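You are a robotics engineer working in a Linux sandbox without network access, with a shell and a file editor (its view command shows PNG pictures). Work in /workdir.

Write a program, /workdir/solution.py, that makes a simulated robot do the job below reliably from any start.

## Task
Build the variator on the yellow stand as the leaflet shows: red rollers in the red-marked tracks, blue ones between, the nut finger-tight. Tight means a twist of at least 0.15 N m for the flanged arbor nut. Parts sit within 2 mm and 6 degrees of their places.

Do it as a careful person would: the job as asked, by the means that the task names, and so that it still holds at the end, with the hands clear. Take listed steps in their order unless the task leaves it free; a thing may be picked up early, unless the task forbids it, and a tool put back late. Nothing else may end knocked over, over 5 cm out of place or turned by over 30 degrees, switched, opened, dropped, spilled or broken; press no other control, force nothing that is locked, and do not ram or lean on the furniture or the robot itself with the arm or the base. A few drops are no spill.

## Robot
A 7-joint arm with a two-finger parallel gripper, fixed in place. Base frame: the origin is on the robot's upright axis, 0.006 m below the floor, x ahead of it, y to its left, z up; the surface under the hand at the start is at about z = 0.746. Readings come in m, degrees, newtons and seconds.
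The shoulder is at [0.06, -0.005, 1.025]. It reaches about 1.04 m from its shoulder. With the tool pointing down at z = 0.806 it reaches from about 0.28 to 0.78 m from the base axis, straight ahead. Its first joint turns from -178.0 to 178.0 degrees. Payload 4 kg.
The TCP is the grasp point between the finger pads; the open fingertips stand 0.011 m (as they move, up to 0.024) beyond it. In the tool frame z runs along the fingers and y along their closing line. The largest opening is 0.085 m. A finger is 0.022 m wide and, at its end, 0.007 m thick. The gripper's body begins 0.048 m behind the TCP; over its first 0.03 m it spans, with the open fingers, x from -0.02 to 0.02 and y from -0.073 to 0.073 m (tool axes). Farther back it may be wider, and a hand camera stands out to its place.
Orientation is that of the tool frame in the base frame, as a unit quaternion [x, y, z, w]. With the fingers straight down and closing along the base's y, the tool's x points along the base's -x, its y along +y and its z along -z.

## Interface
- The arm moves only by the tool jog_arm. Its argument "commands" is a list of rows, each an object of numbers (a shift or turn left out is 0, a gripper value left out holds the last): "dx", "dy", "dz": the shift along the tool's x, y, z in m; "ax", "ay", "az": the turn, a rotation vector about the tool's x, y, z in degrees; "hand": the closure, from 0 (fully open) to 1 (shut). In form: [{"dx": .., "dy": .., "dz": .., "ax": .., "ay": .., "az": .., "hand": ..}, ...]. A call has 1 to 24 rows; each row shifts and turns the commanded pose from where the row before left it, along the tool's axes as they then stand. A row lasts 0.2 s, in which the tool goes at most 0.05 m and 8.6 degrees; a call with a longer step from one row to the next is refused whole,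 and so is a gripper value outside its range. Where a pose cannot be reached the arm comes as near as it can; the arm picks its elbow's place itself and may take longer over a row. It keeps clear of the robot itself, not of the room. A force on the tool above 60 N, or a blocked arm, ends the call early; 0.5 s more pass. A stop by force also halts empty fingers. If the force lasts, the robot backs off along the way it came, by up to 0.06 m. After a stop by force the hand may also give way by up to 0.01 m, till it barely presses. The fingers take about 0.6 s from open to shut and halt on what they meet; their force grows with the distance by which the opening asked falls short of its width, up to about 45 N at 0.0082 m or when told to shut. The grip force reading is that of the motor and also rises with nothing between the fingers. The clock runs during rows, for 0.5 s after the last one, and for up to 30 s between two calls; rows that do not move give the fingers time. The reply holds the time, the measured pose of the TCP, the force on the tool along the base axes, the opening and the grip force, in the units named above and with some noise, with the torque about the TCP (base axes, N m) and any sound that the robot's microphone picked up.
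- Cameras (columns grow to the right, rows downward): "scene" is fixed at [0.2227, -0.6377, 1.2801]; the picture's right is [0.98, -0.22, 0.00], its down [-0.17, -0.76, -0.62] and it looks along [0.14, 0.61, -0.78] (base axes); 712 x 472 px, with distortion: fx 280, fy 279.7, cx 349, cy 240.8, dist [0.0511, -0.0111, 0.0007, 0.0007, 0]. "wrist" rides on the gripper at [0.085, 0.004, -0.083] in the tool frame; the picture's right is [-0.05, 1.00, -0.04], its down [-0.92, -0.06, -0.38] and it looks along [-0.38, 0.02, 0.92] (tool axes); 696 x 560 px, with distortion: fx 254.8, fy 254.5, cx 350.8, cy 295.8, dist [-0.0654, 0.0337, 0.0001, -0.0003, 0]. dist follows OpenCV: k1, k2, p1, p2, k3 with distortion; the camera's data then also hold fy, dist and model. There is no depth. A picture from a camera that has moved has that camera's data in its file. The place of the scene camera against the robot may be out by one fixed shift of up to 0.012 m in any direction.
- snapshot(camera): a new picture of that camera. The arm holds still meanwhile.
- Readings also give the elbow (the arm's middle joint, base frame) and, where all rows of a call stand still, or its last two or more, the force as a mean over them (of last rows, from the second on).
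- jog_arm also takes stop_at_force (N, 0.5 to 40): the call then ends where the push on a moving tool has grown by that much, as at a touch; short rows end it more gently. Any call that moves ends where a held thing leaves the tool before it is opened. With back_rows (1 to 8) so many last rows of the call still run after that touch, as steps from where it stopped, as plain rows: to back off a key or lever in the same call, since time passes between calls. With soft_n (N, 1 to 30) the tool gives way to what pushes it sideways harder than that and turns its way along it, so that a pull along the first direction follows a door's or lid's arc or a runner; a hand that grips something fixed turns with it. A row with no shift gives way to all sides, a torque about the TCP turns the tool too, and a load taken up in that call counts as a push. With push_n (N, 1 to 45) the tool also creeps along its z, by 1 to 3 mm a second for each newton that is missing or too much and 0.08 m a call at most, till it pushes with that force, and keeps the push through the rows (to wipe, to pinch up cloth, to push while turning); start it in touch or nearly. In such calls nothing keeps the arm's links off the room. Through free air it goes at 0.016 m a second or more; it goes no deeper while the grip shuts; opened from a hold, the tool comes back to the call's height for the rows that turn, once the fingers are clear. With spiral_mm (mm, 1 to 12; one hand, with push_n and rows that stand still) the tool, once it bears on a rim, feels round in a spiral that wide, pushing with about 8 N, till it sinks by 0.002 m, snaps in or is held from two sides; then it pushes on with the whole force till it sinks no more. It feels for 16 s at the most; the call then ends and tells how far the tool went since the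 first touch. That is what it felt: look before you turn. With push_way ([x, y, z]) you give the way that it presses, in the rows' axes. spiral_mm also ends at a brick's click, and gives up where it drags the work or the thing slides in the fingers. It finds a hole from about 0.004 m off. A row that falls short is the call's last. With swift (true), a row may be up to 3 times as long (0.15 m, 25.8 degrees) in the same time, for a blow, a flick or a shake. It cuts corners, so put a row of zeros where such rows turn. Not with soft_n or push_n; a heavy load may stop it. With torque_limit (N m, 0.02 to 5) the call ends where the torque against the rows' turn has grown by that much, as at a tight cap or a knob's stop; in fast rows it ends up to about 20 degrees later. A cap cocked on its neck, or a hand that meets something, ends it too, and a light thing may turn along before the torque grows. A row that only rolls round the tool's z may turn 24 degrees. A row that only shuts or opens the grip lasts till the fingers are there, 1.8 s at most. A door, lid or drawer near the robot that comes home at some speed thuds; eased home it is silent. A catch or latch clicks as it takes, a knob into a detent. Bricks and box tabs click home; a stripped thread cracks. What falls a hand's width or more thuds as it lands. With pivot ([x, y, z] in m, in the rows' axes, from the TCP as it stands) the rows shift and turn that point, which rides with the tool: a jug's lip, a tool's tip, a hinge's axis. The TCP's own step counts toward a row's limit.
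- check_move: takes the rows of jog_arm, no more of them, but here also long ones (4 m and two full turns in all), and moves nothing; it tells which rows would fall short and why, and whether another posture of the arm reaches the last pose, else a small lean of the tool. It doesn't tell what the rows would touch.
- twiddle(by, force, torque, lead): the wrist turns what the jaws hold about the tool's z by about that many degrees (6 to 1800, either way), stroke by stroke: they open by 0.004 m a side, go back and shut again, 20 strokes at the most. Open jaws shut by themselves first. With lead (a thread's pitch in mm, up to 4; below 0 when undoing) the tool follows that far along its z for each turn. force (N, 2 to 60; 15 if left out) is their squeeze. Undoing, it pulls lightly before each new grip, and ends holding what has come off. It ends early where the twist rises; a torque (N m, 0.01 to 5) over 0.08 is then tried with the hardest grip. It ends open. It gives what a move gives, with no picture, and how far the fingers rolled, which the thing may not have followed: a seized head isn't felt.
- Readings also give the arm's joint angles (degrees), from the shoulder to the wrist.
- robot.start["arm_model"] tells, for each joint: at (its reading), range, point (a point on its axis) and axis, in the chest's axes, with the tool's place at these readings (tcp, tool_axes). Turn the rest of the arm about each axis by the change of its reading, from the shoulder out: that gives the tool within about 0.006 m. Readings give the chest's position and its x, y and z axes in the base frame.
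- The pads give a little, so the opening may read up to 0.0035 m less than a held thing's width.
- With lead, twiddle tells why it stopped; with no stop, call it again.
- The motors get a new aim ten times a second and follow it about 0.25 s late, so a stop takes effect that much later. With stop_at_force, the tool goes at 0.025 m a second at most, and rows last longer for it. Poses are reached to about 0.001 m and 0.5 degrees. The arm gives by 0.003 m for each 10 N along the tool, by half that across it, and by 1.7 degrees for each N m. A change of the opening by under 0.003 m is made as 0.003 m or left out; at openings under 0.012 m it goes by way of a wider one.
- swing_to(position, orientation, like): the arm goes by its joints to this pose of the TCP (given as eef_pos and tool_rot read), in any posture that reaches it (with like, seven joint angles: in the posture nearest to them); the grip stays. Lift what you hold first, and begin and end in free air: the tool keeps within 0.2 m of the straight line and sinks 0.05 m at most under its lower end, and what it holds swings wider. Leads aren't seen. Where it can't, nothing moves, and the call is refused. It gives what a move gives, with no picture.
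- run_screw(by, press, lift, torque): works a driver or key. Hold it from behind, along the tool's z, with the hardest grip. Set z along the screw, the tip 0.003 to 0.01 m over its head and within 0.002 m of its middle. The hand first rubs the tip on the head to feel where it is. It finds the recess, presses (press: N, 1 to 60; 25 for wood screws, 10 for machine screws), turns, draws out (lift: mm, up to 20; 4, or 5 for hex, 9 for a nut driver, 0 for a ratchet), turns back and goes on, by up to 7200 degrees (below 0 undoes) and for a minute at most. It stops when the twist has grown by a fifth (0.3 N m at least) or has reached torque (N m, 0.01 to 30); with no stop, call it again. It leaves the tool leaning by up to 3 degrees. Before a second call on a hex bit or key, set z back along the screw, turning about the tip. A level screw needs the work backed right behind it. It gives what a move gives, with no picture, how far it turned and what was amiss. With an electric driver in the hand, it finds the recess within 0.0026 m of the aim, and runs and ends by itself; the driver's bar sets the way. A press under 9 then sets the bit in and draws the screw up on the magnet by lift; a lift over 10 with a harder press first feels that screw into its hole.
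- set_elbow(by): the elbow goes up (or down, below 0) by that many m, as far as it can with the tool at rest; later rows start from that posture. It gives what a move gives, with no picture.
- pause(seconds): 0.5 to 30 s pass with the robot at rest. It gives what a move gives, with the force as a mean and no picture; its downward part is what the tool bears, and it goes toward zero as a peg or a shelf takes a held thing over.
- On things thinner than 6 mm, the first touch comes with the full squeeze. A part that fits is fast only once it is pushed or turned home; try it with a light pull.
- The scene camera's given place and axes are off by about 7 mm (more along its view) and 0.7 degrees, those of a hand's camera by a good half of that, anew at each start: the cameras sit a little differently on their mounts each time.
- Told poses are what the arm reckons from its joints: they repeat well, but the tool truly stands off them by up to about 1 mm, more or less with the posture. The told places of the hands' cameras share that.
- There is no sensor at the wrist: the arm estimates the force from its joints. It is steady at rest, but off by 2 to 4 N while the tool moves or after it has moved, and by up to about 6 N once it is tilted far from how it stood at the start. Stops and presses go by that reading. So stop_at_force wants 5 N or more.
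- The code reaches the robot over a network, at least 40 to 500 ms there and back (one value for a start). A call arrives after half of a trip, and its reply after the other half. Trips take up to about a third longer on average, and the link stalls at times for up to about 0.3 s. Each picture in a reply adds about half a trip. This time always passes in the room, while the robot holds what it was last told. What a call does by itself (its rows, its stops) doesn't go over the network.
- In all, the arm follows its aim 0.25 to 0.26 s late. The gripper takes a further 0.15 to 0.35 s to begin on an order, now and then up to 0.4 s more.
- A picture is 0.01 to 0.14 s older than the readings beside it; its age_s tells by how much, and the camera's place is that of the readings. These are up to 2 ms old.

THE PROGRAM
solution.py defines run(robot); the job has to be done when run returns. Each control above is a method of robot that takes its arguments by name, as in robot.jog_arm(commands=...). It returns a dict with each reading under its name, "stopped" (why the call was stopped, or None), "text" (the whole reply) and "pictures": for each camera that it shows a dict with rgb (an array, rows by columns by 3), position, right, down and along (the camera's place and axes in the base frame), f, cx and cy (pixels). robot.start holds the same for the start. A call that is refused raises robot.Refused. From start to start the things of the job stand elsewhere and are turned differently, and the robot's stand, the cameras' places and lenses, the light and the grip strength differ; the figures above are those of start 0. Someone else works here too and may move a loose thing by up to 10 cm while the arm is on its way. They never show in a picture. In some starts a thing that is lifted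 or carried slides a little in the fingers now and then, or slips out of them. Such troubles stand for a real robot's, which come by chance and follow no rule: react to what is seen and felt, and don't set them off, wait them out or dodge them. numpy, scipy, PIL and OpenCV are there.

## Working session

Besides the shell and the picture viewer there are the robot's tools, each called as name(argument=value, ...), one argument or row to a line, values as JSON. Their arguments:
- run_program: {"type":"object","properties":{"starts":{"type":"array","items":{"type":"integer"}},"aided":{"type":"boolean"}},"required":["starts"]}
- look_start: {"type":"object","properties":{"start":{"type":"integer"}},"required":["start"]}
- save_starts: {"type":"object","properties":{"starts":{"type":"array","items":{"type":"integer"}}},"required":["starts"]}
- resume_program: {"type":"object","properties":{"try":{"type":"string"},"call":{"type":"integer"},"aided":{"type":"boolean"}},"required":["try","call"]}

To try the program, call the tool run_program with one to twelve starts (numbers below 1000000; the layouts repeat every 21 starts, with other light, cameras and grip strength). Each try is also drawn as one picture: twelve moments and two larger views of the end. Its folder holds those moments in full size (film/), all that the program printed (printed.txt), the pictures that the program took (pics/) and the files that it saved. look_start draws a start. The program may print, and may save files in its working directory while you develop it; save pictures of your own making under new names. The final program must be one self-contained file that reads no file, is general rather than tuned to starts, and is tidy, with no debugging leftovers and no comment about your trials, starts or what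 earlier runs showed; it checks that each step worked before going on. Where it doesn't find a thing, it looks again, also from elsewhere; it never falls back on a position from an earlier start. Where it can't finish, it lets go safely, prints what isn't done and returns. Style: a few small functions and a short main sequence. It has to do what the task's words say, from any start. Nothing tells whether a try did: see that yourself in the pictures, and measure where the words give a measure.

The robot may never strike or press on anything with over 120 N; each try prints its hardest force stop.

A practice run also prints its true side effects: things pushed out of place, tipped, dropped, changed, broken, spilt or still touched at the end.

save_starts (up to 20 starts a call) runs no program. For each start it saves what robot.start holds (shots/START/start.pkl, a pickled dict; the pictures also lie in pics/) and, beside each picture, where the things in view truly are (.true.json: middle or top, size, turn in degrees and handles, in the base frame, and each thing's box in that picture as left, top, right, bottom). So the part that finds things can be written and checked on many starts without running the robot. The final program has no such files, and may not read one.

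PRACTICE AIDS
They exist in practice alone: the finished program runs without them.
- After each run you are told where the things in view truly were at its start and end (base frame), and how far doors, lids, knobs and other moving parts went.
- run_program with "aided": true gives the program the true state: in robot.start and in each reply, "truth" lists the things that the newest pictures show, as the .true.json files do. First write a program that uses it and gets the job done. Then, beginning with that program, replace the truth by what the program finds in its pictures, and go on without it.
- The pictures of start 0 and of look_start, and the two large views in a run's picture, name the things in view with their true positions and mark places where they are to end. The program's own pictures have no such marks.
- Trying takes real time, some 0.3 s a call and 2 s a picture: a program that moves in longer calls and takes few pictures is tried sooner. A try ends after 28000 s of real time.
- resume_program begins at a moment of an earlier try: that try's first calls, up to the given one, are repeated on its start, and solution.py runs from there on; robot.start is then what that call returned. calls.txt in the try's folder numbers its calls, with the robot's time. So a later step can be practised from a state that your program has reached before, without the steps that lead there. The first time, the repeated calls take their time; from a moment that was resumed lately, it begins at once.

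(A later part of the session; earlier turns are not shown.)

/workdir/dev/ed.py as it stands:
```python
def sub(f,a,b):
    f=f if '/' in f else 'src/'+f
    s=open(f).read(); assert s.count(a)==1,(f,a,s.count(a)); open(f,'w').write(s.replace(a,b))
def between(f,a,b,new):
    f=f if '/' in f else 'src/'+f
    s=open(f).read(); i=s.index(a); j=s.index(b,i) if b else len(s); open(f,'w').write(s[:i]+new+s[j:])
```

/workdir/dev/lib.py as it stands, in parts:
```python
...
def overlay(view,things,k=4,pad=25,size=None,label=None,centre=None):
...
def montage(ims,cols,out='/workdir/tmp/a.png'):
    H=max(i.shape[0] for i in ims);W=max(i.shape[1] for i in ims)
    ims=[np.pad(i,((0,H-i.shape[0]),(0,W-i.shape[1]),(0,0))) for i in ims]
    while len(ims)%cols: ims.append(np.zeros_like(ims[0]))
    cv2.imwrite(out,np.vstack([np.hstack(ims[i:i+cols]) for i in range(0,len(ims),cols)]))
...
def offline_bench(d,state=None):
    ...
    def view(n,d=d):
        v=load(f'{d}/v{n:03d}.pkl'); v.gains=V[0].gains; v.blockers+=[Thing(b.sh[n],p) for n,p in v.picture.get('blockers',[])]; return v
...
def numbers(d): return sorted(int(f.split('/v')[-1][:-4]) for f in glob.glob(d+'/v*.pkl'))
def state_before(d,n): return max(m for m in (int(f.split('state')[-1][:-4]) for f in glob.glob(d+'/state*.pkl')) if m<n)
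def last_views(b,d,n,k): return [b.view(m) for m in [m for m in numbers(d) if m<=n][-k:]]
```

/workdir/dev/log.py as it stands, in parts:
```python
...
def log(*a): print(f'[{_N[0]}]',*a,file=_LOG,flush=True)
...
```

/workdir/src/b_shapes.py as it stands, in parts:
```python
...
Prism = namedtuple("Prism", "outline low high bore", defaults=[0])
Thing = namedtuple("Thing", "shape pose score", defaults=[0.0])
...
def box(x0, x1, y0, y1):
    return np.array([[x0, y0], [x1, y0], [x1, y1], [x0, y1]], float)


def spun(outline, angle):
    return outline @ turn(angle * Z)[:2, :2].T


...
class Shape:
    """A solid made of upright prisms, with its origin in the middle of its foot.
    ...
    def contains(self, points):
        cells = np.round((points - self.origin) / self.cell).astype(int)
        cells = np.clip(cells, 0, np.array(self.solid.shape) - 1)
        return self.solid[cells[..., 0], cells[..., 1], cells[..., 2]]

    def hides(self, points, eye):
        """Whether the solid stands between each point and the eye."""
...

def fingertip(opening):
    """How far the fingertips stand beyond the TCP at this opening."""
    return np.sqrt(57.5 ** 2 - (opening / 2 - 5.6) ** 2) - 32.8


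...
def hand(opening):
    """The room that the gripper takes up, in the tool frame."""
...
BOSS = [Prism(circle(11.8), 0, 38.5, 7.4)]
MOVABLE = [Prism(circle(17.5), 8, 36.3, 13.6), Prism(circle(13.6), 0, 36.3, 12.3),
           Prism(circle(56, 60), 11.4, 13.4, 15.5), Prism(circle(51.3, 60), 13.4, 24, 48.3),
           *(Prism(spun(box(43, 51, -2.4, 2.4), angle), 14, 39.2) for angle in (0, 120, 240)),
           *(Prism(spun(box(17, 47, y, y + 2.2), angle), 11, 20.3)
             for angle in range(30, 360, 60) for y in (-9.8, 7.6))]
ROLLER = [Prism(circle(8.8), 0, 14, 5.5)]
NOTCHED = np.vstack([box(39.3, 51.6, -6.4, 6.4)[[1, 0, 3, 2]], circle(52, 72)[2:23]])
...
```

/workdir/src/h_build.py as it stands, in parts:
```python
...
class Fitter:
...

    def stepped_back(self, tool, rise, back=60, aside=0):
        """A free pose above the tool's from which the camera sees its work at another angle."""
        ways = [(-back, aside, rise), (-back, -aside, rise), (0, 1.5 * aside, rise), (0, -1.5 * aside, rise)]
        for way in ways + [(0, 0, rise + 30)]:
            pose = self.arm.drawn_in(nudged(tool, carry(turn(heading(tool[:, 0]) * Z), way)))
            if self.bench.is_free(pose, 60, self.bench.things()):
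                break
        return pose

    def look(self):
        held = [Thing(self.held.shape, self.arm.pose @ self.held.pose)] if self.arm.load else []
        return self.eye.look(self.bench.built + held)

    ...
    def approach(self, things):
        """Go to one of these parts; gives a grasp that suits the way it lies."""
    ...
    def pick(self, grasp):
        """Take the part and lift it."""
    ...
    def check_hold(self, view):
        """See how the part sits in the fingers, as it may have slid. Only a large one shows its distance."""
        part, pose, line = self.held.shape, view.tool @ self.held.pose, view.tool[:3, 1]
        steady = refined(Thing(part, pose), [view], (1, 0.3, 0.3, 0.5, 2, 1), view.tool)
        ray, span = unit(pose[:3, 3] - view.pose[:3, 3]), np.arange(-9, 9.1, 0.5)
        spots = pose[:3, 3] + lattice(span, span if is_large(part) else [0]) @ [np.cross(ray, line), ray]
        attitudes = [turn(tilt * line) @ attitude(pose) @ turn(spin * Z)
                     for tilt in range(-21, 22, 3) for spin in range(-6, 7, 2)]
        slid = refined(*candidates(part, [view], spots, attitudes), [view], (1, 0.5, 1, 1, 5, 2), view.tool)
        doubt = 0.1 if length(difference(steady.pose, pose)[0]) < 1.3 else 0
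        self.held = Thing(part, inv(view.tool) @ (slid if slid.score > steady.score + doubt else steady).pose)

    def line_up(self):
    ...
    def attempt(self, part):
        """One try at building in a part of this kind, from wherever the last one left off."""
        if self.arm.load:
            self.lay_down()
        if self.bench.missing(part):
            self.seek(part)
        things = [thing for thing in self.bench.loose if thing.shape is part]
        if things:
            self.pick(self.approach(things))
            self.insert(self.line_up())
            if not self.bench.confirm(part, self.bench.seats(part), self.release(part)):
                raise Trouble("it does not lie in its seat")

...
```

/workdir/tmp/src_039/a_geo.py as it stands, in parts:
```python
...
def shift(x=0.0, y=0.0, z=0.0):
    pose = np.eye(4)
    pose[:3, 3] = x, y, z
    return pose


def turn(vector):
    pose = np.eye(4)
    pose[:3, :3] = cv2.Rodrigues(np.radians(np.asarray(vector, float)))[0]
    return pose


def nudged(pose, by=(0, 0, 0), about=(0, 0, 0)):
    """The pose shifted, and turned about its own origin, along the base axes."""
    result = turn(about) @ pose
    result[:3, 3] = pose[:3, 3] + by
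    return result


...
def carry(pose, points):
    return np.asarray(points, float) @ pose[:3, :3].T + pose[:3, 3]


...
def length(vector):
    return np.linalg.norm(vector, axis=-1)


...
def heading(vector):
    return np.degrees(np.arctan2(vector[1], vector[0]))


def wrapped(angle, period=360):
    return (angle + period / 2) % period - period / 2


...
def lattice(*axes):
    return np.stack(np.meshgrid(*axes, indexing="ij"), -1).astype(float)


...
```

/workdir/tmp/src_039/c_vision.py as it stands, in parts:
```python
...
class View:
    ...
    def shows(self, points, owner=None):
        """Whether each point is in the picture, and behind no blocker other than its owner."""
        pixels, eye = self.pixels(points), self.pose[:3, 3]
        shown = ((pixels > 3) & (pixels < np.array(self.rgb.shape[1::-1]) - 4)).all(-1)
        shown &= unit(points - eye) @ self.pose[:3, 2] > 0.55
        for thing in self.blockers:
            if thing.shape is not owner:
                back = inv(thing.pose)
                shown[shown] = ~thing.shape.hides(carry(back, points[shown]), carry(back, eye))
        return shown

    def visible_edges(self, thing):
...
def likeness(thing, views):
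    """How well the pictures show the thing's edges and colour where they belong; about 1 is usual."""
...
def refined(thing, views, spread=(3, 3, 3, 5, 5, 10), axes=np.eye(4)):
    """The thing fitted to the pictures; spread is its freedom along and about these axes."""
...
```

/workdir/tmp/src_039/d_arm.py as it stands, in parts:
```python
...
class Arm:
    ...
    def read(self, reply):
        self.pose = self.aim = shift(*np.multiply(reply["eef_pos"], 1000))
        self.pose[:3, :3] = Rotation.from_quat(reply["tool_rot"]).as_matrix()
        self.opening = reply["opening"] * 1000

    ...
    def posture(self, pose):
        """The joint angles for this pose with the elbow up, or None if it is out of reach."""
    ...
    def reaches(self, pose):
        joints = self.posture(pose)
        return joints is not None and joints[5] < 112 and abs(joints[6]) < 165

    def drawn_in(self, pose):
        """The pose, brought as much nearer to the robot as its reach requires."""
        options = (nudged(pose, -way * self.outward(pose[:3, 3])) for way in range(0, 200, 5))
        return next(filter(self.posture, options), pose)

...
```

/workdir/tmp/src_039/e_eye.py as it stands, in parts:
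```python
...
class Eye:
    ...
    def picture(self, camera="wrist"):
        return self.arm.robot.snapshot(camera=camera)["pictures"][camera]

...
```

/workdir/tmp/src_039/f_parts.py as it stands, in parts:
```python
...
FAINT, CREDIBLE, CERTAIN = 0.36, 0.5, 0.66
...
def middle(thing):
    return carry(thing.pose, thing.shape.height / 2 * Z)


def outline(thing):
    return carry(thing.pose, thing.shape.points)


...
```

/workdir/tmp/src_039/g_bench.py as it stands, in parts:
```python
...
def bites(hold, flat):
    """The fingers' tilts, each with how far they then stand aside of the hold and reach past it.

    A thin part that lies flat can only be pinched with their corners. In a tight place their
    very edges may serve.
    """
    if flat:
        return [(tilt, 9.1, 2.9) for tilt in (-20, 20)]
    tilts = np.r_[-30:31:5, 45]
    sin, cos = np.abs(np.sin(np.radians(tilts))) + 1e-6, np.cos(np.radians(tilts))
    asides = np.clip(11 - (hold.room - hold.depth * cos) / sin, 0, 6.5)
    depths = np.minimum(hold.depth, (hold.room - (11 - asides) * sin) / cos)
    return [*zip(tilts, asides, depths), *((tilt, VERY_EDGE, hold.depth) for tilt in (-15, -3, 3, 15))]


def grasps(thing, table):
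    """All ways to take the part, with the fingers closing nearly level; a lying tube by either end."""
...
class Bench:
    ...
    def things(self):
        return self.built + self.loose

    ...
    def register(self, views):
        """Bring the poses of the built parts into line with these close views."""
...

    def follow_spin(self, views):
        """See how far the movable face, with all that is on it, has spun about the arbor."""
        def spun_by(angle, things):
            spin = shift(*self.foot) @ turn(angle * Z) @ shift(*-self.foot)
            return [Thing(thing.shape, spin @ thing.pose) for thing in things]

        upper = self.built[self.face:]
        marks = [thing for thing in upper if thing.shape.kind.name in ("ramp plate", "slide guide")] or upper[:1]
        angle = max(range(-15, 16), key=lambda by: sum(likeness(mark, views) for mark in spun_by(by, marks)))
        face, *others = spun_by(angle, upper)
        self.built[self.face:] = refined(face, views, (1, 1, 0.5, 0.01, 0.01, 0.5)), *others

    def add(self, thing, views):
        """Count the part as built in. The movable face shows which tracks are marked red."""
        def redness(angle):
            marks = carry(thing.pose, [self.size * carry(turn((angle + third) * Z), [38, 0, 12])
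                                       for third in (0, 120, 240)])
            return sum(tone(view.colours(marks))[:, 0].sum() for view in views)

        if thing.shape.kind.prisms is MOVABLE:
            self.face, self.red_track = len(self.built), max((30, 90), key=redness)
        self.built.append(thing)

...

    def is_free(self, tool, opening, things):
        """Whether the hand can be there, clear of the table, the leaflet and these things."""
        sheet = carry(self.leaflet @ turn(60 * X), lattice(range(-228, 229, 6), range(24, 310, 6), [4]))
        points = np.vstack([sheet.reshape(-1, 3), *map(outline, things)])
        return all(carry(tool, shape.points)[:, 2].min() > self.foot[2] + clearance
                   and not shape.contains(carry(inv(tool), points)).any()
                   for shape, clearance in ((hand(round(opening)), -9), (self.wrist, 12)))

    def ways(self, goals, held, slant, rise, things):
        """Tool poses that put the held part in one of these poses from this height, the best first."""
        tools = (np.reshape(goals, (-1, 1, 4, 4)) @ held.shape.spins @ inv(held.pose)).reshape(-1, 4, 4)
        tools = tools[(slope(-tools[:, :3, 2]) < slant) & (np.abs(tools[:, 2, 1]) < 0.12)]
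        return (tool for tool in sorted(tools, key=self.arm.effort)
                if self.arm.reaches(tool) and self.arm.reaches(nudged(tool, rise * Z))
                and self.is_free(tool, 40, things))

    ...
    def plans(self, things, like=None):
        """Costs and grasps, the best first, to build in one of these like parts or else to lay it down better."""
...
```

```bash
cd /workdir && cat > dev/spin_test.py <<'E'
exec(open('/workdir/dev/lib.py').read())
import re
cv2.setNumThreads(1)
i,n=map(int,sys.argv[1:3])
for d in sorted(glob.glob('runs/03[6-9]_start*')+glob.glob('runs/04*_start*'),reverse=True)[i::n][:int(sys.argv[3])]:
    part=''
    for l in open(d+'/log.txt'):
        if 'ATTEMPT' in l: part=l.split('ATTEMPT')[1].strip()
        m=re.match(r'\[(\d+)\]\s+face .* err (\S+)',l)
        if not m or part not in ('slide guide','ramp plate','nut'): continue
        N=int(m[1]); b=offline_bench(d,state_before(d,N)); V=last_views(b,d,N,2)
        T=[t for t in V[-1].picture['truth'] if t['name'].startswith('movable')][0]
        R=[t for t in V[-1].picture['truth'] if t['name'].startswith('notched')]
        b.register(V); face=b.built[b.face]
        posts=Shape([Prism(spun(box(43, 51, -2.4, 2.4), a), 33, 39.2) for a in (0, 120, 240)],b.size)
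        out=[]
        for shape in (face.shape,posts):
            for v in V: v.keep=v.blockers
            if shape is posts:
                for v in V: v.blockers=[t for t in v.blockers if t.shape is not face.shape]
            A=np.arange(-60,60); S=np.array([likeness(Thing(shape,face.pose@turn(a*Z)),V) for a in A]); a=A[S.argmax()]
            far=np.abs(wrapped(A-a,120))>3
            out.append(f"err {wrapped(T['yaw']-heading(face.pose[:,0])-a,120):5.1f} {S.max():.2f}/{S[far].max():.2f}")
        print(d[5:],N,part[:6],'was',m[2],*out,'ramp off',[round(wrapped(r['yaw']-T['yaw'],120),1) for r in R],flush=True)
E
(timeout 500 python3 dev/spin_test.py 0 2 5 > tmp/s0.txt 2>&1 & timeout 500 python3 dev/spin_test.py 1 2 5 > tmp/s1.txt 2>&1; wait); cat tmp/s0.txt tmp/s1.txt
```

```text
040_start133 324 ramp p was -0.1 err   0.1 1.01/0.85 err   0.1 0.40/0.02 ramp off [0.0]
040_start133 352 slide  was 0.1 err  -0.1 0.65/0.50 err  -0.1 0.53/0.17 ramp off [0.0]
040_start133 380 slide  was -0.3 err  -0.9 0.80/0.75 err   0.1 0.57/0.22 ramp off [1.0]
040_start133 427 slide  was -0.8 err  -5.3 0.72/0.71 err  -0.3 0.52/0.17 ramp off [0.0]
040_start133 509 nut was 0.2 err  -0.0 0.75/0.74 err  -7.0 0.55/0.50 ramp off [-1.0]
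040_start131 324 ramp p was -0.0 err   0.2 0.92/0.75 err   0.2 0.24/-0.22 ramp off [0.0]
040_start131 401 slide  was 0.1 err  -0.0 0.56/0.45 err  -0.0 0.59/0.16 ramp off [0.0]
040_start131 448 slide  was -0.6 err -13.9 0.48/0.44 err  -0.9 0.42/0.15 ramp off [0.0]
040_start131 554 slide  was -0.4 err  -0.6 0.77/0.69 err  -0.6 0.45/0.31 ramp off [0.0]
040_start131 656 nut was 0.5 err   0.2 0.76/0.74 err  -6.8 0.72/0.42 ramp off [0.0]
040_start127 364 ramp p was -0.4 err  -0.1 0.89/0.71 err  -0.1 0.09/-0.24 ramp off [3.0]
040_start127 392 slide  was -0.5 err  -1.4 0.51/0.43 err  -0.4 0.57/0.24 ramp off [0.0]
040_start127 420 slide  was -0.4 err  -0.5 0.50/0.39 err  -0.5 0.60/0.42 ramp off [0.0]
040_start127 448 slide  was 0.4 err  -0.4 0.73/0.66 err   0.6 0.54/0.37 ramp off [0.0]
040_start127 530 nut was 0.3 err   0.6 0.91/0.77 err  -6.4 0.54/0.51 ramp off [0.0]
039_start151 393 ramp p was 0.4 err   0.2 0.83/0.69 err   1.2 0.28/-0.10 ramp off [-1.0]
039_start151 440 slide  was 0.1 err   0.4 0.45/0.30 err  -0.6 0.43/0.09 ramp off [-1.0]
039_start151 468 slide  was 0.2 err -16.9 0.53/0.53 err   0.1 0.36/0.23 ramp off [-1.0]
039_start151 496 slide  was -0.3 err   0.2 0.52/0.38 err   0.2 0.40/0.13 ramp off [0.0]
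039_start151 543 slide  was 0.1 err  -0.3 0.79/0.67 err   0.7 0.53/0.22 ramp off [0.0]
039_start151 692 nut was 0.5 err   7.6 0.76/0.74 err   6.6 0.39/0.33 ramp off [0.0]
039_start122 354 ramp p was -0.1 err  -0.2 0.94/0.79 err  -0.2 -0.02/-0.14 ramp off [1.0]
039_start122 382 slide  was 0.1 err  23.9 0.63/0.61 err  -0.1 0.53/0.22 ramp off [0.0]
039_start122 410 slide  was 0.5 err   0.1 0.43/0.40 err   0.1 0.41/0.20 ramp off [-1.0]
039_start122 460 slide  was 1.1 err   2.5 0.63/0.55 err   1.5 0.54/0.49 ramp off [-1.0]
039_start122 552 nut was -0.3 err  -0.7 0.86/0.84 err   7.3 0.44/0.38 ramp off [0.0]
040_start132 358 ramp p was -0.2 err   0.4 0.79/0.71 err   0.4 0.29/-0.15 ramp off [-1.0]
040_start132 415 ramp p was -0.2 err  -0.2 0.88/0.69 err  -0.2 -0.02/-0.30 ramp off [5.0]
040_start132 443 slide  was -0.2 err  -0.2 0.54/0.39 err  -0.2 0.49/-0.00 ramp off [3.0]
040_start132 471 slide  was -1.0 err  -0.2 0.55/0.38 err  -0.2 0.37/0.05 ramp off [4.0]
040_start132 528 slide  was 6.2 err  -1.0 0.52/0.43 err  -1.0 0.41/0.10 ramp off [-1.0]
040_start132 585 slide  was 4.0 err  -0.8 0.42/0.35 err  -0.8 0.43/0.09 ramp off [0.0]
040_start132 643 slide  was 4.6 err   1.0 0.35/0.27 err  -0.0 0.25/-0.04 ramp off [1.0]
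040_start132 701 slide  was 6.2 err   1.6 0.24/0.20 err   0.6 0.11/0.06 ramp off [-1.0]
040_start132 758 slide  was 6.5 err   1.2 0.31/0.24 err   1.2 0.27/0.06 ramp off [1.0]
040_start132 815 slide  was 6.7 err   0.5 0.29/0.19 err   0.5 0.24/0.05 ramp off [0.0]
040_start132 872 slide  was 6.8 err  11.7 0.25/0.17 err   0.7 0.22/0.07 ramp off [0.0]
040_start132 1092 nut was -42.6 err   0.3 0.45/0.43 err   0.3 0.13/0.07 ramp off [0.0]
040_start128 341 ramp p was -0.0 err  -0.1 0.85/0.74 err  -0.1 0.26/-0.15 ramp off [1.0]
040_start128 369 slide  was 0.2 err  58.0 0.71/0.70 err  -0.0 0.48/0.33 ramp off [1.0]
040_start128 397 slide  was 0.1 err  -0.8 0.56/0.37 err   0.2 0.42/0.15 ramp off [0.0]
040_start128 425 slide  was -0.6 err   0.1 0.56/0.52 err   0.1 0.42/0.19 ramp off [0.0]
040_start128 507 nut was -0.1 err  -0.9 0.90/0.86 err  -0.9 0.44/0.21 ramp off [0.0]
040_start123 327 ramp p was 0.4 err   0.7 0.95/0.78 err   0.7 0.16/-0.09 ramp off [0.0]
040_start123 355 slide  was 0.3 err   0.4 0.58/0.56 err   0.4 0.64/0.21 ramp off [0.0]
040_start123 383 slide  was 0.4 err  58.3 0.59/0.58 err   0.3 0.57/0.31 ramp off [0.0]
040_start123 411 slide  was 0.6 err  -0.6 0.82/0.68 err   0.4 0.56/0.24 ramp off [0.0]
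040_start123 493 nut was -0.3 err   0.3 0.79/0.74 err   0.3 0.45/0.42 ramp off [0.0]
039_start124 339 ramp p was 0.5 err   0.5 0.83/0.74 err   0.5 0.30/-0.15 ramp off [-1.0]
039_start124 367 slide  was 0.2 err  -0.5 0.47/0.34 err   0.5 0.45/0.10 ramp off [-1.0]
039_start124 395 slide  was -0.8 err  -6.8 0.44/0.40 err  -0.8 0.45/0.15 ramp off [-1.0]
039_start124 423 slide  was -0.5 err   1.2 0.66/0.42 err   0.2 0.44/0.15 ramp off [0.0]
039_start124 508 nut was -0.5 err   0.6 0.93/0.83 err   6.6 0.48/0.35 ramp off [0.0]
039_start120 367 ramp p was 0.3 err   0.7 0.91/0.79 err  -0.3 0.24/-0.06 ramp off [1.0]
039_start120 415 slide  was 0.3 err   0.3 0.59/0.41 err   0.3 0.56/0.19 ramp off [-1.0]
039_start120 443 slide  was 0.4 err   0.3 0.56/0.46 err   0.3 0.63/0.34 ramp off [-1.0]
039_start120 517 slide  was 0.4 err  58.4 0.74/0.72 err   0.4 0.51/0.32 ramp off [-1.0]
039_start120 599 nut was 0.2 err   0.2 0.86/0.77 err   0.2 0.46/0.40 ramp off [0.0]
```

```bash
cd /workdir && cat > tmp/t1.py <<'E'
exec(open('dev/lib.py').read())
d='runs/040_start132'
ims=[]
b=offline_bench(d,state_before(d,964))
w=Thing(b.sh['washer'],shift(333.7,-500.7,b.foot[2]+11.9))
print([m for m in numbers(d) if 953<m<965 or 995<m<1011 or 1041<m<1046])
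for m in [m for m in numbers(d) if 953<m<965 or 995<m<1011 or 1041<m<1046]:
    v=b.view(m); ims.append(overlay(v,[w],size=380,pad=70,label=f'{m} {likeness(w,[v]):.2f} {v.shows(outline(w),w.shape).mean():.2f}'))
montage(ims,4)
E
python3 tmp/t1.py
```

```text
[956, 958, 960, 964, 999, 1002, 1007, 1010, 1045]
```

View /workdir/tmp/a.png

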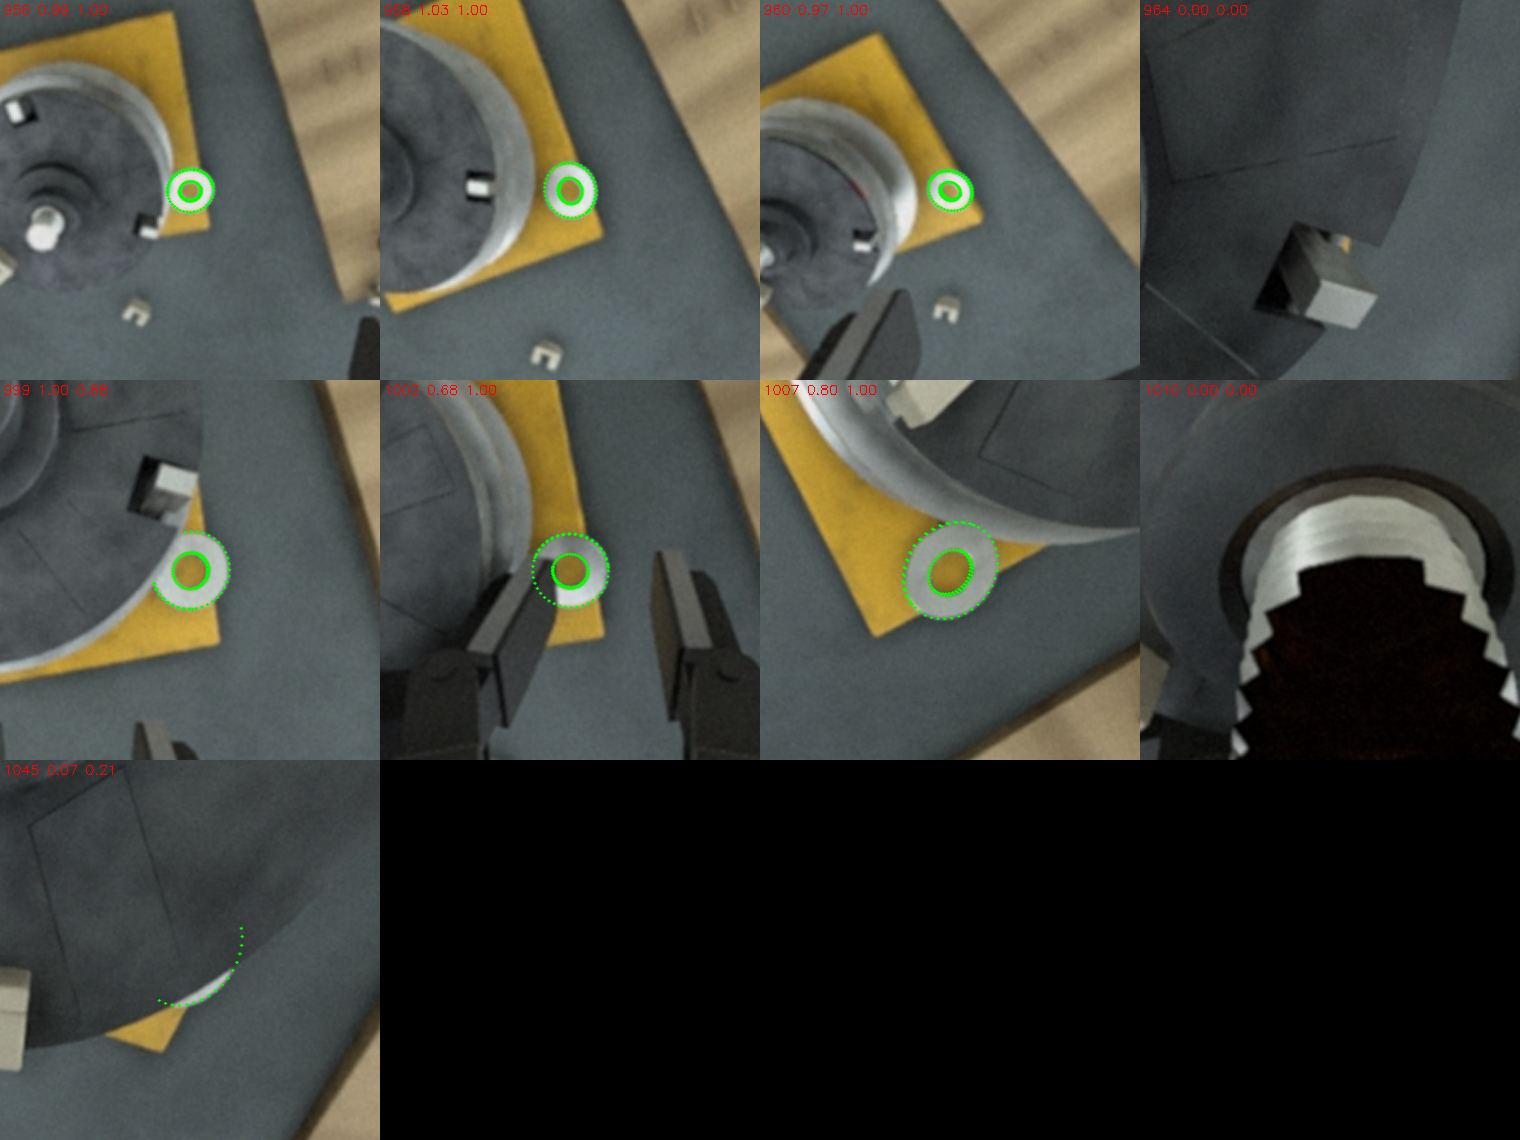

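```bash
cd /workdir && cp -r src tmp/src_040 && cat > tmp/e.py <<'E'
exec(open('dev/ed.py').read())
sub('src/c_vision.py','''        for thing in self.blockers:
            if thing.shape is not owner:
                back = inv(thing.pose)
                shown[shown] = ~thing.shape.hides(carry(back, points[shown]), carry(back, eye))
        return shown
''','''        shown[shown] = in_sight(points[shown], eye, [thing for thing in self.blockers if thing.shape is not owner])
        return shown
''')
sub('src/b_shapes.py','''def fingertip(opening):''','''def in_sight(points, eye, things):
    """For each point, whether none of these things hides it from the eye."""
    shown = np.ones(len(points), bool)
    for thing in things:
        back = inv(thing.pose)
        shown[shown] = ~thing.shape.hides(carry(back, points[shown]), carry(back, eye))
    return shown


def fingertip(opening):''')
sub('src/b_shapes.py','''ROLLER = [''','''POSTS = [Prism(spun(box(43, 51, -2.4, 2.4), angle), 33, 39.2) for angle in (0, 120, 240)]
ROLLER = [''')
s=open('src/b_shapes.py').read()
p='POSTS = [Prism(spun(box(43, 51, -2.4, 2.4), angle), 33, 39.2) for angle in (0, 120, 240)]\n'
s=s.replace(p,'').replace('MOVABLE = [',p+'MOVABLE = [').replace('*(Prism(spun(box(43, 51, -2.4, 2.4), angle), 14, 39.2) for angle in (0, 120, 240)),','*(post._replace(low=14) for post in POSTS),')
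open('src/b_shapes.py','w').write(s)
sub('src/g_bench.py','for tilt in (-20, 20)]','for tilt in (-20, 20, 45)]')
between('src/g_bench.py','    def follow_spin(','    def add(','''    def follow_spin(self, views):
        """See how far the movable face, with all that is on it, has spun; its posts and their guides show it."""
        def spun_by(angle, things):
            spin = shift(*self.foot) @ turn(angle * Z) @ shift(*-self.foot)
            return [Thing(thing.shape, spin @ thing.pose) for thing in things]

        upper = self.built[self.face:]
        marks = [thing for thing in upper if thing.shape.kind.name in ("movable face", "slide guide")]
        marks.append(Thing(Shape(POSTS, self.size), upper[0].pose))
        angle = max(range(-30, 31), key=lambda by: sum(likeness(mark, views) for mark in spun_by(by, marks)))
        face, *others = spun_by(angle, upper)
        self.built[self.face:] = refined(face, views, (1, 1, 0.5, 0.01, 0.01, 0.5)), *others

''')
between('src/g_bench.py','    def is_free(','    def ways(','''    def is_free(self, tool, opening, things):
        """Whether the hand is clear of the table, the leaflet and these things, and the wrist of the variator too."""
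        def clears(shape, height, obstacles):
            points = np.vstack([sheet.reshape(-1, 3), *map(outline, obstacles)])
            return (carry(tool, shape.points)[:, 2].min() > self.foot[2] + height
                    and not shape.contains(carry(inv(tool), points)).any())

        sheet = carry(self.leaflet @ turn(60 * X), lattice(range(-228, 229, 6), range(24, 310, 6), [4]))
        return clears(hand(round(opening)), -9, things) and clears(self.wrist, 12, things + self.built)

''')
between('src/h_build.py','    def stepped_back(','    def look(','''    def stepped_back(self, tool, rise, back=60, aside=0):
        """A free pose above the tool's from which the camera sees its work at another angle."""
        bench, work = self.bench, carry(tool, [18 * Z])
        ways = [(-back, aside, rise), (-back, -aside, rise), (0, 1.5 * aside, rise), (0, -1.5 * aside, rise)]
        for way in ways + [(0, 0, rise + 30)]:
            pose = self.arm.drawn_in(nudged(tool, carry(turn(heading(tool[:, 0]) * Z), way)))
            if bench.is_free(pose, 60, bench.things()) and in_sight(work, (pose @ self.eye.mount)[:3, 3], bench.built)[0]:
                break
        return pose

''')
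sub('src/h_build.py','''        self.held = Thing(part, inv(view.tool) @ (slid if slid.score > steady.score + doubt else steady).pose)
''','''        seen = slid if slid.score > max(steady.score + doubt, FAINT) else steady
        self.held = Thing(part, inv(view.tool) @ seen.pose)
''')
sub('src/h_build.py','''        """One try at building in a part of this kind, from wherever the last one left off."""''','''        """One try at building in a part of this kind; one that lies askew on the variator comes first."""''')
sub('src/h_build.py','''        if things:
            self.pick(self.approach(things))
''','''        askew = [thing for thing in things if length((middle(thing) - self.bench.foot)[:2]) < 56]
        if things:
            self.pick(self.approach(askew or things))
''')
E
cat dev/ed.py; python3 tmp/e.py && diff -r tmp/src_040 src; ls runs/040_start132/state*; cat dev/mk.py
```

```text
def sub(f,a,b):
    f=f if '/' in f else 'src/'+f
    s=open(f).read(); assert s.count(a)==1,(f,a,s.count(a)); open(f,'w').write(s.replace(a,b))
def between(f,a,b,new):
    f=f if '/' in f else 'src/'+f
    s=open(f).read(); i=s.index(a); j=s.index(b,i) if b else len(s); open(f,'w').write(s[:i]+new+s[j:])
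diff -r tmp/src_040/b_shapes.py src/b_shapes.py
106a107,115
> def in_sight(points, eye, things):
>     """For each point, whether none of these things hides it from the eye."""
>     shown = np.ones(len(points), bool)
>     for thing in things:
>         back = inv(thing.pose)
>         shown[shown] = ~thing.shape.hides(carry(back, points[shown]), carry(back, eye))
>     return shown
> 
> 
130a140
> POSTS = [Prism(spun(box(43, 51, -2.4, 2.4), angle), 33, 39.2) for angle in (0, 120, 240)]
133c143
<            *(Prism(spun(box(43, 51, -2.4, 2.4), angle), 14, 39.2) for angle in (0, 120, 240)),
---
>            *(post._replace(low=14) for post in POSTS),
diff -r tmp/src_040/c_vision.py src/c_vision.py
54,57c54
<         for thing in self.blockers:
<             if thing.shape is not owner:
<                 back = inv(thing.pose)
<                 shown[shown] = ~thing.shape.hides(carry(back, points[shown]), carry(back, eye))
---
>         shown[shown] = in_sight(points[shown], eye, [thing for thing in self.blockers if thing.shape is not owner])
diff -r tmp/src_040/g_bench.py src/g_bench.py
20c20
<         return [(tilt, 9.1, 2.9) for tilt in (-20, 20)]
---
>         return [(tilt, 9.1, 2.9) for tilt in (-20, 20, 45)]
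160c160
<         """See how far the movable face, with all that is on it, has spun about the arbor."""
---
>         """See how far the movable face, with all that is on it, has spun; its posts and their guides show it."""
166,167c166,168
<         marks = [thing for thing in upper if thing.shape.kind.name in ("ramp plate", "slide guide")] or upper[:1]
<         angle = max(range(-15, 16), key=lambda by: sum(likeness(mark, views) for mark in spun_by(by, marks)))
---
>         marks = [thing for thing in upper if thing.shape.kind.name in ("movable face", "slide guide")]
>         marks.append(Thing(Shape(POSTS, self.size), upper[0].pose))
>         angle = max(range(-30, 31), key=lambda by: sum(likeness(mark, views) for mark in spun_by(by, marks)))
230c231,236
<         """Whether the hand can be there, clear of the table, the leaflet and these things."""
---
>         """Whether the hand is clear of the table, the leaflet and these things, and the wrist of the variator too."""
>         def clears(shape, height, obstacles):
>             points = np.vstack([sheet.reshape(-1, 3), *map(outline, obstacles)])
>             return (carry(tool, shape.points)[:, 2].min() > self.foot[2] + height
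>                     and not shape.contains(carry(inv(tool), points)).any())
> 
232,235c238
<         points = np.vstack([sheet.reshape(-1, 3), *map(outline, things)])
<         return all(carry(tool, shape.points)[:, 2].min() > self.foot[2] + clearance
<                    and not shape.contains(carry(inv(tool), points)).any()
<                    for shape, clearance in ((hand(round(opening)), -9), (self.wrist, 12)))
---
>         return clears(hand(round(opening)), -9, things) and clears(self.wrist, 12, things + self.built)
diff -r tmp/src_040/h_build.py src/h_build.py
32a33
>         bench, work = self.bench, carry(tool, [18 * Z])
36c37
<             if self.bench.is_free(pose, 60, self.bench.things()):
---
>             if bench.is_free(pose, 60, bench.things()) and in_sight(work, (pose @ self.eye.mount)[:3, 3], bench.built)[0]:
133c134,135
<         self.held = Thing(part, inv(view.tool) @ (slid if slid.score > steady.score + doubt else steady).pose)
---
>         seen = slid if slid.score > max(steady.score + doubt, FAINT) else steady
>         self.held = Thing(part, inv(view.tool) @ seen.pose)
207c209
<         """One try at building in a part of this kind, from wherever the last one left off."""
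---
>         """One try at building in a part of this kind; one that lies askew on the variator comes first."""
212a215
>         askew = [thing for thing in things if length((middle(thing) - self.bench.foot)[:2]) < 56]
214c217
<             self.pick(self.approach(things))
---
>             self.pick(self.approach(askew or things))
runs/040_start132/state027.pkl
runs/040_start132/state055.pkl
runs/040_start132/state083.pkl
runs/040_start132/state1010.pkl
runs/040_start132/state1045.pkl
runs/040_start132/state1076.pkl
runs/040_start132/state111.pkl
runs/040_start132/state139.pkl
runs/040_start132/state167.pkl
runs/040_start132/state195.pkl
runs/040_start132/state203.pkl
runs/040_start132/state222.pkl
runs/040_start132/state257.pkl
runs/040_start132/state285.pkl
runs/040_start132/state313.pkl
runs/040_start132/state341.pkl
runs/040_start132/state391.pkl
runs/040_start132/state426.pkl
runs/040_start132/state454.pkl
runs/040_start132/state504.pkl
runs/040_start132/state561.pkl
runs/040_start132/state619.pkl
runs/040_start132/state677.pkl
runs/040_start132/state734.pkl
runs/040_start132/state791.pkl
runs/040_start132/state848.pkl
runs/040_start132/state913.pkl
runs/040_start132/state939.pkl
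runs/040_start132/state953.pkl
runs/040_start132/state964.pkl
import sys,glob
# mk.py [state.pkl] : development build (logging; resumes from a state).  mk.py final : the clean program
s=''.join(open(f).read() for f in sorted(glob.glob('/workdir/src/*.py')))
if sys.argv[1:]!=['final']:
    s+=open('/workdir/dev/log.py').read()
    R=None
    if len(sys.argv)>1 and sys.argv[1]!='-':
        import pickle,os
        R=pickle.load(open(sys.argv[1],'rb'))
        if 'gains' not in R:
            G={}; exec(open('/workdir/dev/lib.py').read(),G); R['gains']=G['dataset'](os.path.dirname(sys.argv[1]))[1][0].gains
        R=pickle.dumps(R)
    s+='RESUME=%r\n'%R
    for f in sys.argv[2:]: s+=open(f).read()
compile(s,'solution.py','exec')
open('/workdir/solution.py','w').write(s)
```

```bash
cd /workdir && cat > tmp/t2.py <<'E'
exec(open('dev/lib.py').read())
d='runs/040_start132'
b=offline_bench(d,953)
w=Thing(b.sh['washer'],shift(333.7,-500.7,b.foot[2]+11.9),1)
t=time.time()
for c,g in islice(b.plans([w]),5):
    print(round(c),f'tilt {np.degrees(np.arcsin(g.tool[2,0])):.0f} yaw {heading(g.tool[:,0]):.0f}',g.shallow,round(time.time()-t))
b=offline_bench(d,454)
G=[t for t in b.loose if t.shape.kind.name=='slide guide' and length((middle(t)-b.foot)[:2])<56]
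for c,g in islice(b.plans(G),3):
    print(round(c),f'tilt {np.degrees(np.arcsin(g.tool[2,0])):.0f} yaw {heading(g.tool[:,0]):.0f}',g.width,round(time.time()-t))
E
python3 tmp/t2.py; python3 dev/mk.py runs/040_start132/state454.pkl
```

```text
520 tilt 20 yaw -60 True 0
520 tilt 20 yaw -65 True 0
520 tilt 20 yaw -55 True 0
520 tilt 20 yaw -70 True 0
520 tilt -20 yaw -70 True 0
8 tilt 1 yaw -85 15.837564213223297 1
9 tilt -4 yaw -85 15.837564213223297 1
11 tilt 6 yaw -86 15.837564213223297 1
```

resume_program(
  try="040_start132",
  call=454,
  aided=true,
)

```text
start 132: the program ran to its end; ended at 1527 s after 214 calls; force stops 0; side effects: none; picture: runs/041_start132/film.png
truly, at the start (base frame, m): finned drive face middle [0.695, -0.235, 0.766], turned 87.0 degrees; brass shim middle [0.202, -0.533, 0.761], turned -129.0 degrees; long sliding boss middle [0.427, -0.203, 0.771], turned -169.0 degrees; movable drive face middle [0.456, -0.316, 0.771], turned -4.0 degrees; red weight roller middle [0.352, -0.647, 0.76], turned -105.0 degrees; blue weight roller middle [0.28, -0.597, 0.76], turned 51.0 degrees; red weight roller middle [0.132, -0.579, 0.76], turned -108.0 degrees; blue weight roller middle [0.294, -0.668, 0.76], turned -133.0 degrees; red weight roller middle [0.311, -0.763, 0.749], turned 140.0 degrees; blue weight roller middle [0.235, -0.684, 0.76], turned -128.0 degrees; notched ramp plate middle [0.539, -0.145, 0.768], turned -9.0 degrees; slide guide middle [0.254, -0.662, 0.758], turned 33.0 degrees; slide guide middle [0.175, -0.578, 0.758], turned 55.0 degrees; slide guide middle [0.189, -0.503, 0.758], turned 13.0 degrees; short spacer collar middle [0.243, -0.735, 0.757], turned -101.0 degrees; arbor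 washer middle [0.118, -0.64, 0.761], turned 48.0 degrees
truly, at the end (base frame, m): finned drive face middle [0.404, -0.488, 0.78], turned 49.0 degrees; movable drive face middle [0.404, -0.488, 0.815], turned -26.0 degrees; notched ramp plate middle [0.404, -0.487, 0.83], turned -147.0 degrees; slide guide middle [0.367, -0.512, 0.829], turned -147.0 degrees; slide guide middle [0.401, -0.443, 0.829], turned 93.0 degrees; slide guide middle [0.444, -0.508, 0.829], turned -27.0 degrees; short spacer collar middle [0.404, -0.488, 0.842], turned -81.0 degrees; arbor washer middle [0.404, -0.488, 0.849], turned 77.0 degrees; flanged arbor nut middle [0.404, -0.488, 0.856], turned -109.0 degrees; variator arbor middle [0.404, -0.488, 0.802], turned -139.0 degrees; roller board middle [0.224, -0.645, 0.753], turned -128.0 degrees; pulley board middle [0.533, -0.237, 0.757], turned -142.0 degrees; variator leaflet middle [0.607, -0.659, 0.875], turned -143.0 degrees
The variator is built and its nut is tight.
```

```bash
cd /workdir && dev/lg 041_start132 | cut -c1-170 | head -40; cat > tmp/t2.py <<'E'
exec(open('dev/lib.py').read())
d='runs/040_start132'
b=offline_bench(d,953)
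w=Thing(b.sh['washer'],shift(333.7,-500.7,b.foot[2]+11.9),1)
print([(t.shape.kind.name,middle(t).round()) for t in b.loose])
for g in grasps(w,b.foot[2]):
    tilt=np.degrees(np.arcsin(g.tool[2,0])); yaw=heading(g.tool[:,0])
    if abs(tilt)>40 and abs(wrapped(yaw-10,180))<12:
        print(round(tilt),round(yaw),b.arm.reaches(g.tool),b.arm.posture(g.tool),b.is_free(g.tool,g.width+4,[w]),[ (getattr(t.shape,'kind',['stand'])[0], carry(inv(g.tool),outline(t))[hand(35).contains(carry(inv(g.tool),outline(t)))][:2].round(1).tolist()) for t in b.things() if not b.is_free(g.tool,g.width+7,[t])])
E
python3 tmp/t2.py
```

```text
[456] ATTEMPT slide guide
[456] grasp slide guide 1.00 [ 399.9 -443.4 90.7] r559 t7 | tilt 1 yaw -33 w 15.8 0s
[464] grasp slide guide 0.95 [ 400. -443.4 91. ] r559 t9 truth[-0.4 0. -0.1] t7 | tilt -1 yaw -34 w 15.8 0s
[473] register [ 0.2 -0.2 -0.2]
[473] face [-0.4 0.2 0.1] [ 0. -0. 0.8] 0.58 err 0.0 spin -5.8
[476] insert [0.5]
[484] WEAK 0.93 [ 400. -443. 91.] t7
[484] NOT CONFIRMED [-0.6 0.7 0.4] 0.13 -0.12 0.54 truth[ 0.9 -0.5 3.7] t8 FREE 0.93 [-0.3 -0.8 3.6] lean[-6.8 0.4] yaw0.4
[484] TROUBLE it does not lie in its seat
[484] ATTEMPT slide guide
[484] grasp slide guide 0.93 [ 399.8 -443.5 90.5] r559 t7 | tilt 0 yaw -32 w 15.8 0s
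[492] grasp slide guide 0.91 [ 400. -443.6 91. ] r559 t9 truth[-0.6 -0.1 -0. ] t8 | tilt -2 yaw -34 w 15.8 0s
[501] register [-0. -0.1 -0. ]
[501] face [-0.1 -0. -0.2] [-0. 0. 0.2] 0.54 err -0.1 spin -5.7
[504] insert [-2.5]
[512] confirm [-0.6 -0. 0.1] 0.24 0.07 0.92 truth[0.2 0.4 0.1] t0 
[512] ATTEMPT slide guide
[512] grasp slide guide 1.00 [ 254.4 -661.7 16.3] r690 t0 | tilt 0 yaw -73 w 15.8 0s
[520] grasp slide guide 1.08 [ 254. -661.7 17.2] r690 t0 truth[-0.4 0.6 1.1] t0 | tilt -0 yaw -75 w 15.8 0s
[529] register [-0.3 -0.2 0.3]
[529] face [ 0.3 0.1 -0.1] [ 0. 0. -0.1] 0.22 err -0.1 spin -5.7
[532] insert [-1.0]
[540] confirm [ 0. 0.2 -0. ] 0.87 truth[0.2 0.8 0.1] t0 
[540] ATTEMPT slide guide
[540] grasp slide guide 1.00 [ 188.7 -503.3 16.3] r519 t0 | tilt 0 yaw -88 w 15.8 0s
[548] grasp slide guide 1.04 [ 188.6 -503.1 16.4] r519 t0 truth[-0.4 0. 0.3] t0 | tilt -0 yaw -92 w 15.8 0s
[557] register [ 0.3 0. -0.1]
[557] face [-0. 0.6 0.1] [-0. 0. -0.6] 0.32 err 0.5 spin -6.3
[560] insert [-3.0]
[568] confirm [-0.2 -0.2 0.2] 0.88 truth[-0.2 0.2 -0.1] t0 
[568] ATTEMPT collar
[568] grasp collar 1.00 [ 242.8 -735. 14.9] r757 t0 | tilt 10 yaw -1 w 25.7 0s
[576] grasp collar 1.05 [ 242.9 -734.7 15.6] r757 t0 truth[ 0.2 -0. 0.5] t0 | tilt 10 yaw 0 w 25.7 0s
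[585] register [-0. -0.2 -0. ]
[585] face [ 0.1 -0.3 0.1] [0. 0. 0.1] 0.76 err -0.6 spin -6.2
[585] hold [-0.2 -0.1 0.1] [-0.1 -1.5 -0.1] 0.78 truth[ 0. -0.5 -0.1] t0
[587] insert [0.4]
[595] confirm [-0.5 0.6 0.1] 0.79 truth[ 0.5 -0.3 0. ] t0 
[595] ATTEMPT washer
[595] grasp washer 1.00 [ 118.5 -640.8 19.5] r643 t0 | tilt 0 yaw -0 w 27.7 0s
[('nut', array([ 172., -621.,  758.])), ('slide guide', array([ 189., -503.,  758.])), ('slide guide', array([ 400., -443.,  833.])), ('slide guide', array([ 319., -403.,  753.]))]
45 -160 True [np.float64(-40.93542734319131), np.float64(68.33076990251497), 0, np.float64(57.74640249100956), np.float64(38.61620550960859), np.float64(82.02363618291763), np.float64(-134.4919972172559)] False [('stand', [[-9.3, -19.7, 22.8], [-10.3, -23.5, 21.7]]), ('finned face', [[-8.4, -33.7, -6.4], [-21.3, 32.4, -19.2]]), ('shim', [[-20.6, -19.5, -46.5], [-21.0, -20.5, -47.0]]), ('boss', [[3.3, -17.5, -76.3], [-20.6, -16.6, -51.8]]), ('movable face', [[5.5, -8.3, -69.9], [-14.3, -8.3, -50.1]]), ('red roller', [[-18.1, 23.8, -69.4], [-19.1, 23.8, -69.4]]), ('red roller', [[4.2, -29.2, -47.6], [3.9, -28.5, -46.9]]), ('red roller', [[-20.9, -34.3, -84.0], [-20.5, -33.5, -83.0]]), ('blue roller', [[-7.5, -43.6, -59.3], [-17.1, -46.3, -68.9]]), ('blue roller', []), ('blue roller', [[-3.0, 16.9, -55.1], [3.8, 6.9, -48.3]]), ('ramp plate', [[18.9, 1.3, -50.9], [16.9, 1.3, -49.0]]), ('collar', [[15.0, -17.2, -86.0], [6.8, -17.2, -77.7]]), ('nut', []), ('slide guide', []), ('slide guide', [[-18.9, 30.0, -89.4], [-18.6, 28.4, -89.1]]), ('slide guide', [])]
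45 -165 True [np.float64(-41.83405081668974), np.float64(70.66895681211115), 0, np.float64(51.86017718118351), np.float64(36.35448506569752), np.float64(86.89966686393205), np.float64(-135.02486361326714)] False [('stand', [[-10.6, -19.7, 21.5], [-11.8, -23.4, 20.3]]), ('finned face', [[-15.7, -42.6, -13.6], [-17.8, -45.8, -15.7]]), ('shim', [[-21.2, -13.4, -47.1], [-21.4, 2.0, -47.3]]), ('boss', [[2.4, -12.1, -77.2], [-21.4, -11.3, -52.7]]), ('movable face', [[5.2, -3.6, -70.3], [-14.7, -3.5, -50.5]]), ('red roller', [[-16.4, 29.9, -67.7], [-17.5, 29.9, -67.8]]), ('red roller', [[2.5, -25.7, -49.3], [2.2, -25.0, -48.6]]), ('red roller', []), ('blue roller', [[-10.0, -38.6, -61.8], [-19.8, -40.1, -71.6]]), ('blue roller', []), ('blue roller', [[-1.8, 21.2, -53.9], [4.4, 10.4, -47.8]]), ('ramp plate', [[19.0, 4.0, -50.8], [17.1, 4.0, -48.8]]), ('collar', [[14.1, -12.0, -86.9], [5.9, -12.0, -78.6]]), ('nut', []), ('slide guide', []), ('slide guide', [[-18.1, 32.1, -89.3], [-18.3, 33.7, -89.5]]), ('slide guide', [])]
45 -170 True [np.float64(-42.81107208752388), np.float64(73.19650063399837), 0, np.float64(45.59431469795304), np.float64(34.30793832578226), np.float64(91.9496367024614), np.float64(-135.68740079221732)] False [('stand', [[-11.8, -19.6, 20.3], [-19.9, -2.9, -61.0]]), ('finned face', [[-16.1, -36.8, -14.0], [-18.2, -39.9, -16.2]]), ('shim', [[-21.1, 7.0, -47.1], [-20.8, 5.8, -46.7]]), ('boss', [[1.8, -6.7, -77.7], [-20.8, -6.0, -54.3]]), ('movable face', [[5.1, 1.2, -70.3], [-14.7, 1.2, -50.5]]), ('red roller', [[-14.4, 35.7, -65.7], [-15.5, 35.8, -65.8]]), ('red roller', [[1.0, -21.9, -50.8], [0.8, -21.3, -50.0]]), ('red roller', []), ('blue roller', [[-12.2, -33.3, -64.1], [-20.9, -33.6, -71.7]]), ('blue roller', []), ('blue roller', [[-0.4, 25.3, -52.5], [5.1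, 13.8, -47.0]]), ('ramp plate', [[19.4, 6.7, -50.4], [17.4, 6.7, -48.5]]), ('collar', [[13.6, -6.8, -87.5], [5.3, -6.8, -79.2]]), ('nut', []), ('slide guide', []), ('slide guide', [[-15.9, 39.3, -87.1], [-16.0, 40.9, -87.2]]), ('slide guide', [])]
45 -175 True [np.float64(-43.857468739093854), np.float64(75.98111717834855), 0, np.float64(38.785524149327216), np.float64(32.465896632903934), np.float64(97.25092736624396), np.float64(-136.4235991221957)] False [('stand', [[-19.9, 2.8, -61.0], [-17.1, 2.8, -63.8]]), ('finned face', [[-16.1, -31.0, -14.0], [-18.3, -34.1, -16.2]]), ('shim', [[-21.3, 14.1, -47.2], [-20.9, 13.0, -46.8]]), ('boss', [[1.5, -1.3, -78.0], [-21.0, -0.6, -54.5]]), ('movable face', [[5.3, 6.0, -70.1], [-14.5, 6.0, -50.3]]), ('red roller', [[-12.0, 41.3, -63.3], [-13.1, 41.4, -63.4]]), ('red roller', [[5.2, -6.5, -46.6], [-0.2, -18.0, -52.0]]), ('red roller', []), ('blue roller', [[-14.1, -27.7, -65.9], [-20.6, -27.2, -71.4]]), ('blue roller', []), ('blue roller', [[1.3, 29.2, -50.8], [4.3, 20.4, -46.9]]), ('ramp plate', [[19.9, 9.3, -49.9], [17.9, 9.3, -48.0]]), ('collar', [[13.3, -1.4, -87.7], [5.1, -1.4, -79.5]]), ('nut', []), ('slide guide', []), ('slide guide', [[-10.1, 46.4, -86.9], [-13.3, 46.3, -84.4]]), ('slide guide', [])]
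45 0 True [np.float64(-84.71571470920952), np.float64(54.912223330750436), 0, np.float64(94.85328190610869), np.float64(-66.93665895954122), np.float64(49.93080741766724), np.float64(139.06550131697378)] True []
45 180 True [np.float64(-44.96519320007239), np.float64(79.16362406783081), 0, np.float64(31.100468000310325), np.float64(30.849006386731954), np.float64(102.96954307859406), np.float64(-137.13347639041973)] False [('stand', [[-19.6, 8.5, -60.6], [-16.8, 8.5, -63.4]]), ('finned face', [[-15.8, -25.2, -13.7], [-17.9, -28.2, -15.9]]), ('shim', [[-21.1, 21.2, -47.0], [-20.6, 20.2, -46.6]]), ('boss', [[1.6, 4.2, -77.9], [-20.9, 4.8, -54.4]]), ('movable face', [[5.8, 10.7, -69.6], [-14.0, 10.7, -49.8]]), ('red roller', [[-19.0, 48.8, -70.3], [-9.3, 46.5, -60.6]]), ('red roller', [[4.9, -3.2, -46.9], [-1.2, -14.0, -53.0]]), ('red roller', []), ('blue roller', [[-15.7, -21.9, -67.5], [-21.0, -20.9, -71.8]]), ('blue roller', []), ('blue roller', [[3.2, 32.9, -48.9], [4.3, 28.0, -46.8]]), ('ramp plate', [[20.5, 11.9, -49.3], [18.5, 11.9, -47.3]]), ('collar', [[13.4, 3.9, -87.6], [5.1, 3.9, -79.4]]), ('nut', []), ('slide guide', []), ('slide guide', [[-7.1, 52.9, -83.8], [-10.2, 52.9, -81.4]]), ('slide guide', [])]
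45 5 True [np.float64(-84.8213994979933), np.float64(56.332755780836116), 0, np.float64(90.44908388100586), np.float64(-61.399745255857944), np.float64(53.64643399137416), np.float64(137.1397509542466)] True []
45 10 True [np.float64(-84.73649607935812), np.float64(57.871631425062304), 0, np.float64(85.8754901846826), np.float64(-56.56749075222111), np.float64(57.6090322912093), np.float64(135.73978757120176)] True [('stand', [[-8.2, 19.6, 23.9]])]
45 15 True [np.float64(-84.4817052053754), np.float64(59.525149844221005), 0, np.float64(81.13680724605227), np.float64(-52.33736334002335), np.float64(61.76741535022829), np.float64(134.79279161976365)] True [('stand', [[-9.4, 19.7, 22.7], [-8.2, 23.4, 23.9]])]
45 20 True [np.float64(-84.07581857043381), np.float64(61.29131936698964), 0, np.float64(76.23201837674952), np.float64(-48.61599860044669), np.float64(66.08397543298747), np.float64(134.23082476756588)] True [('stand', [[-10.6, 19.7, 21.4], [-9.6, 23.5, 22.5]])]
```

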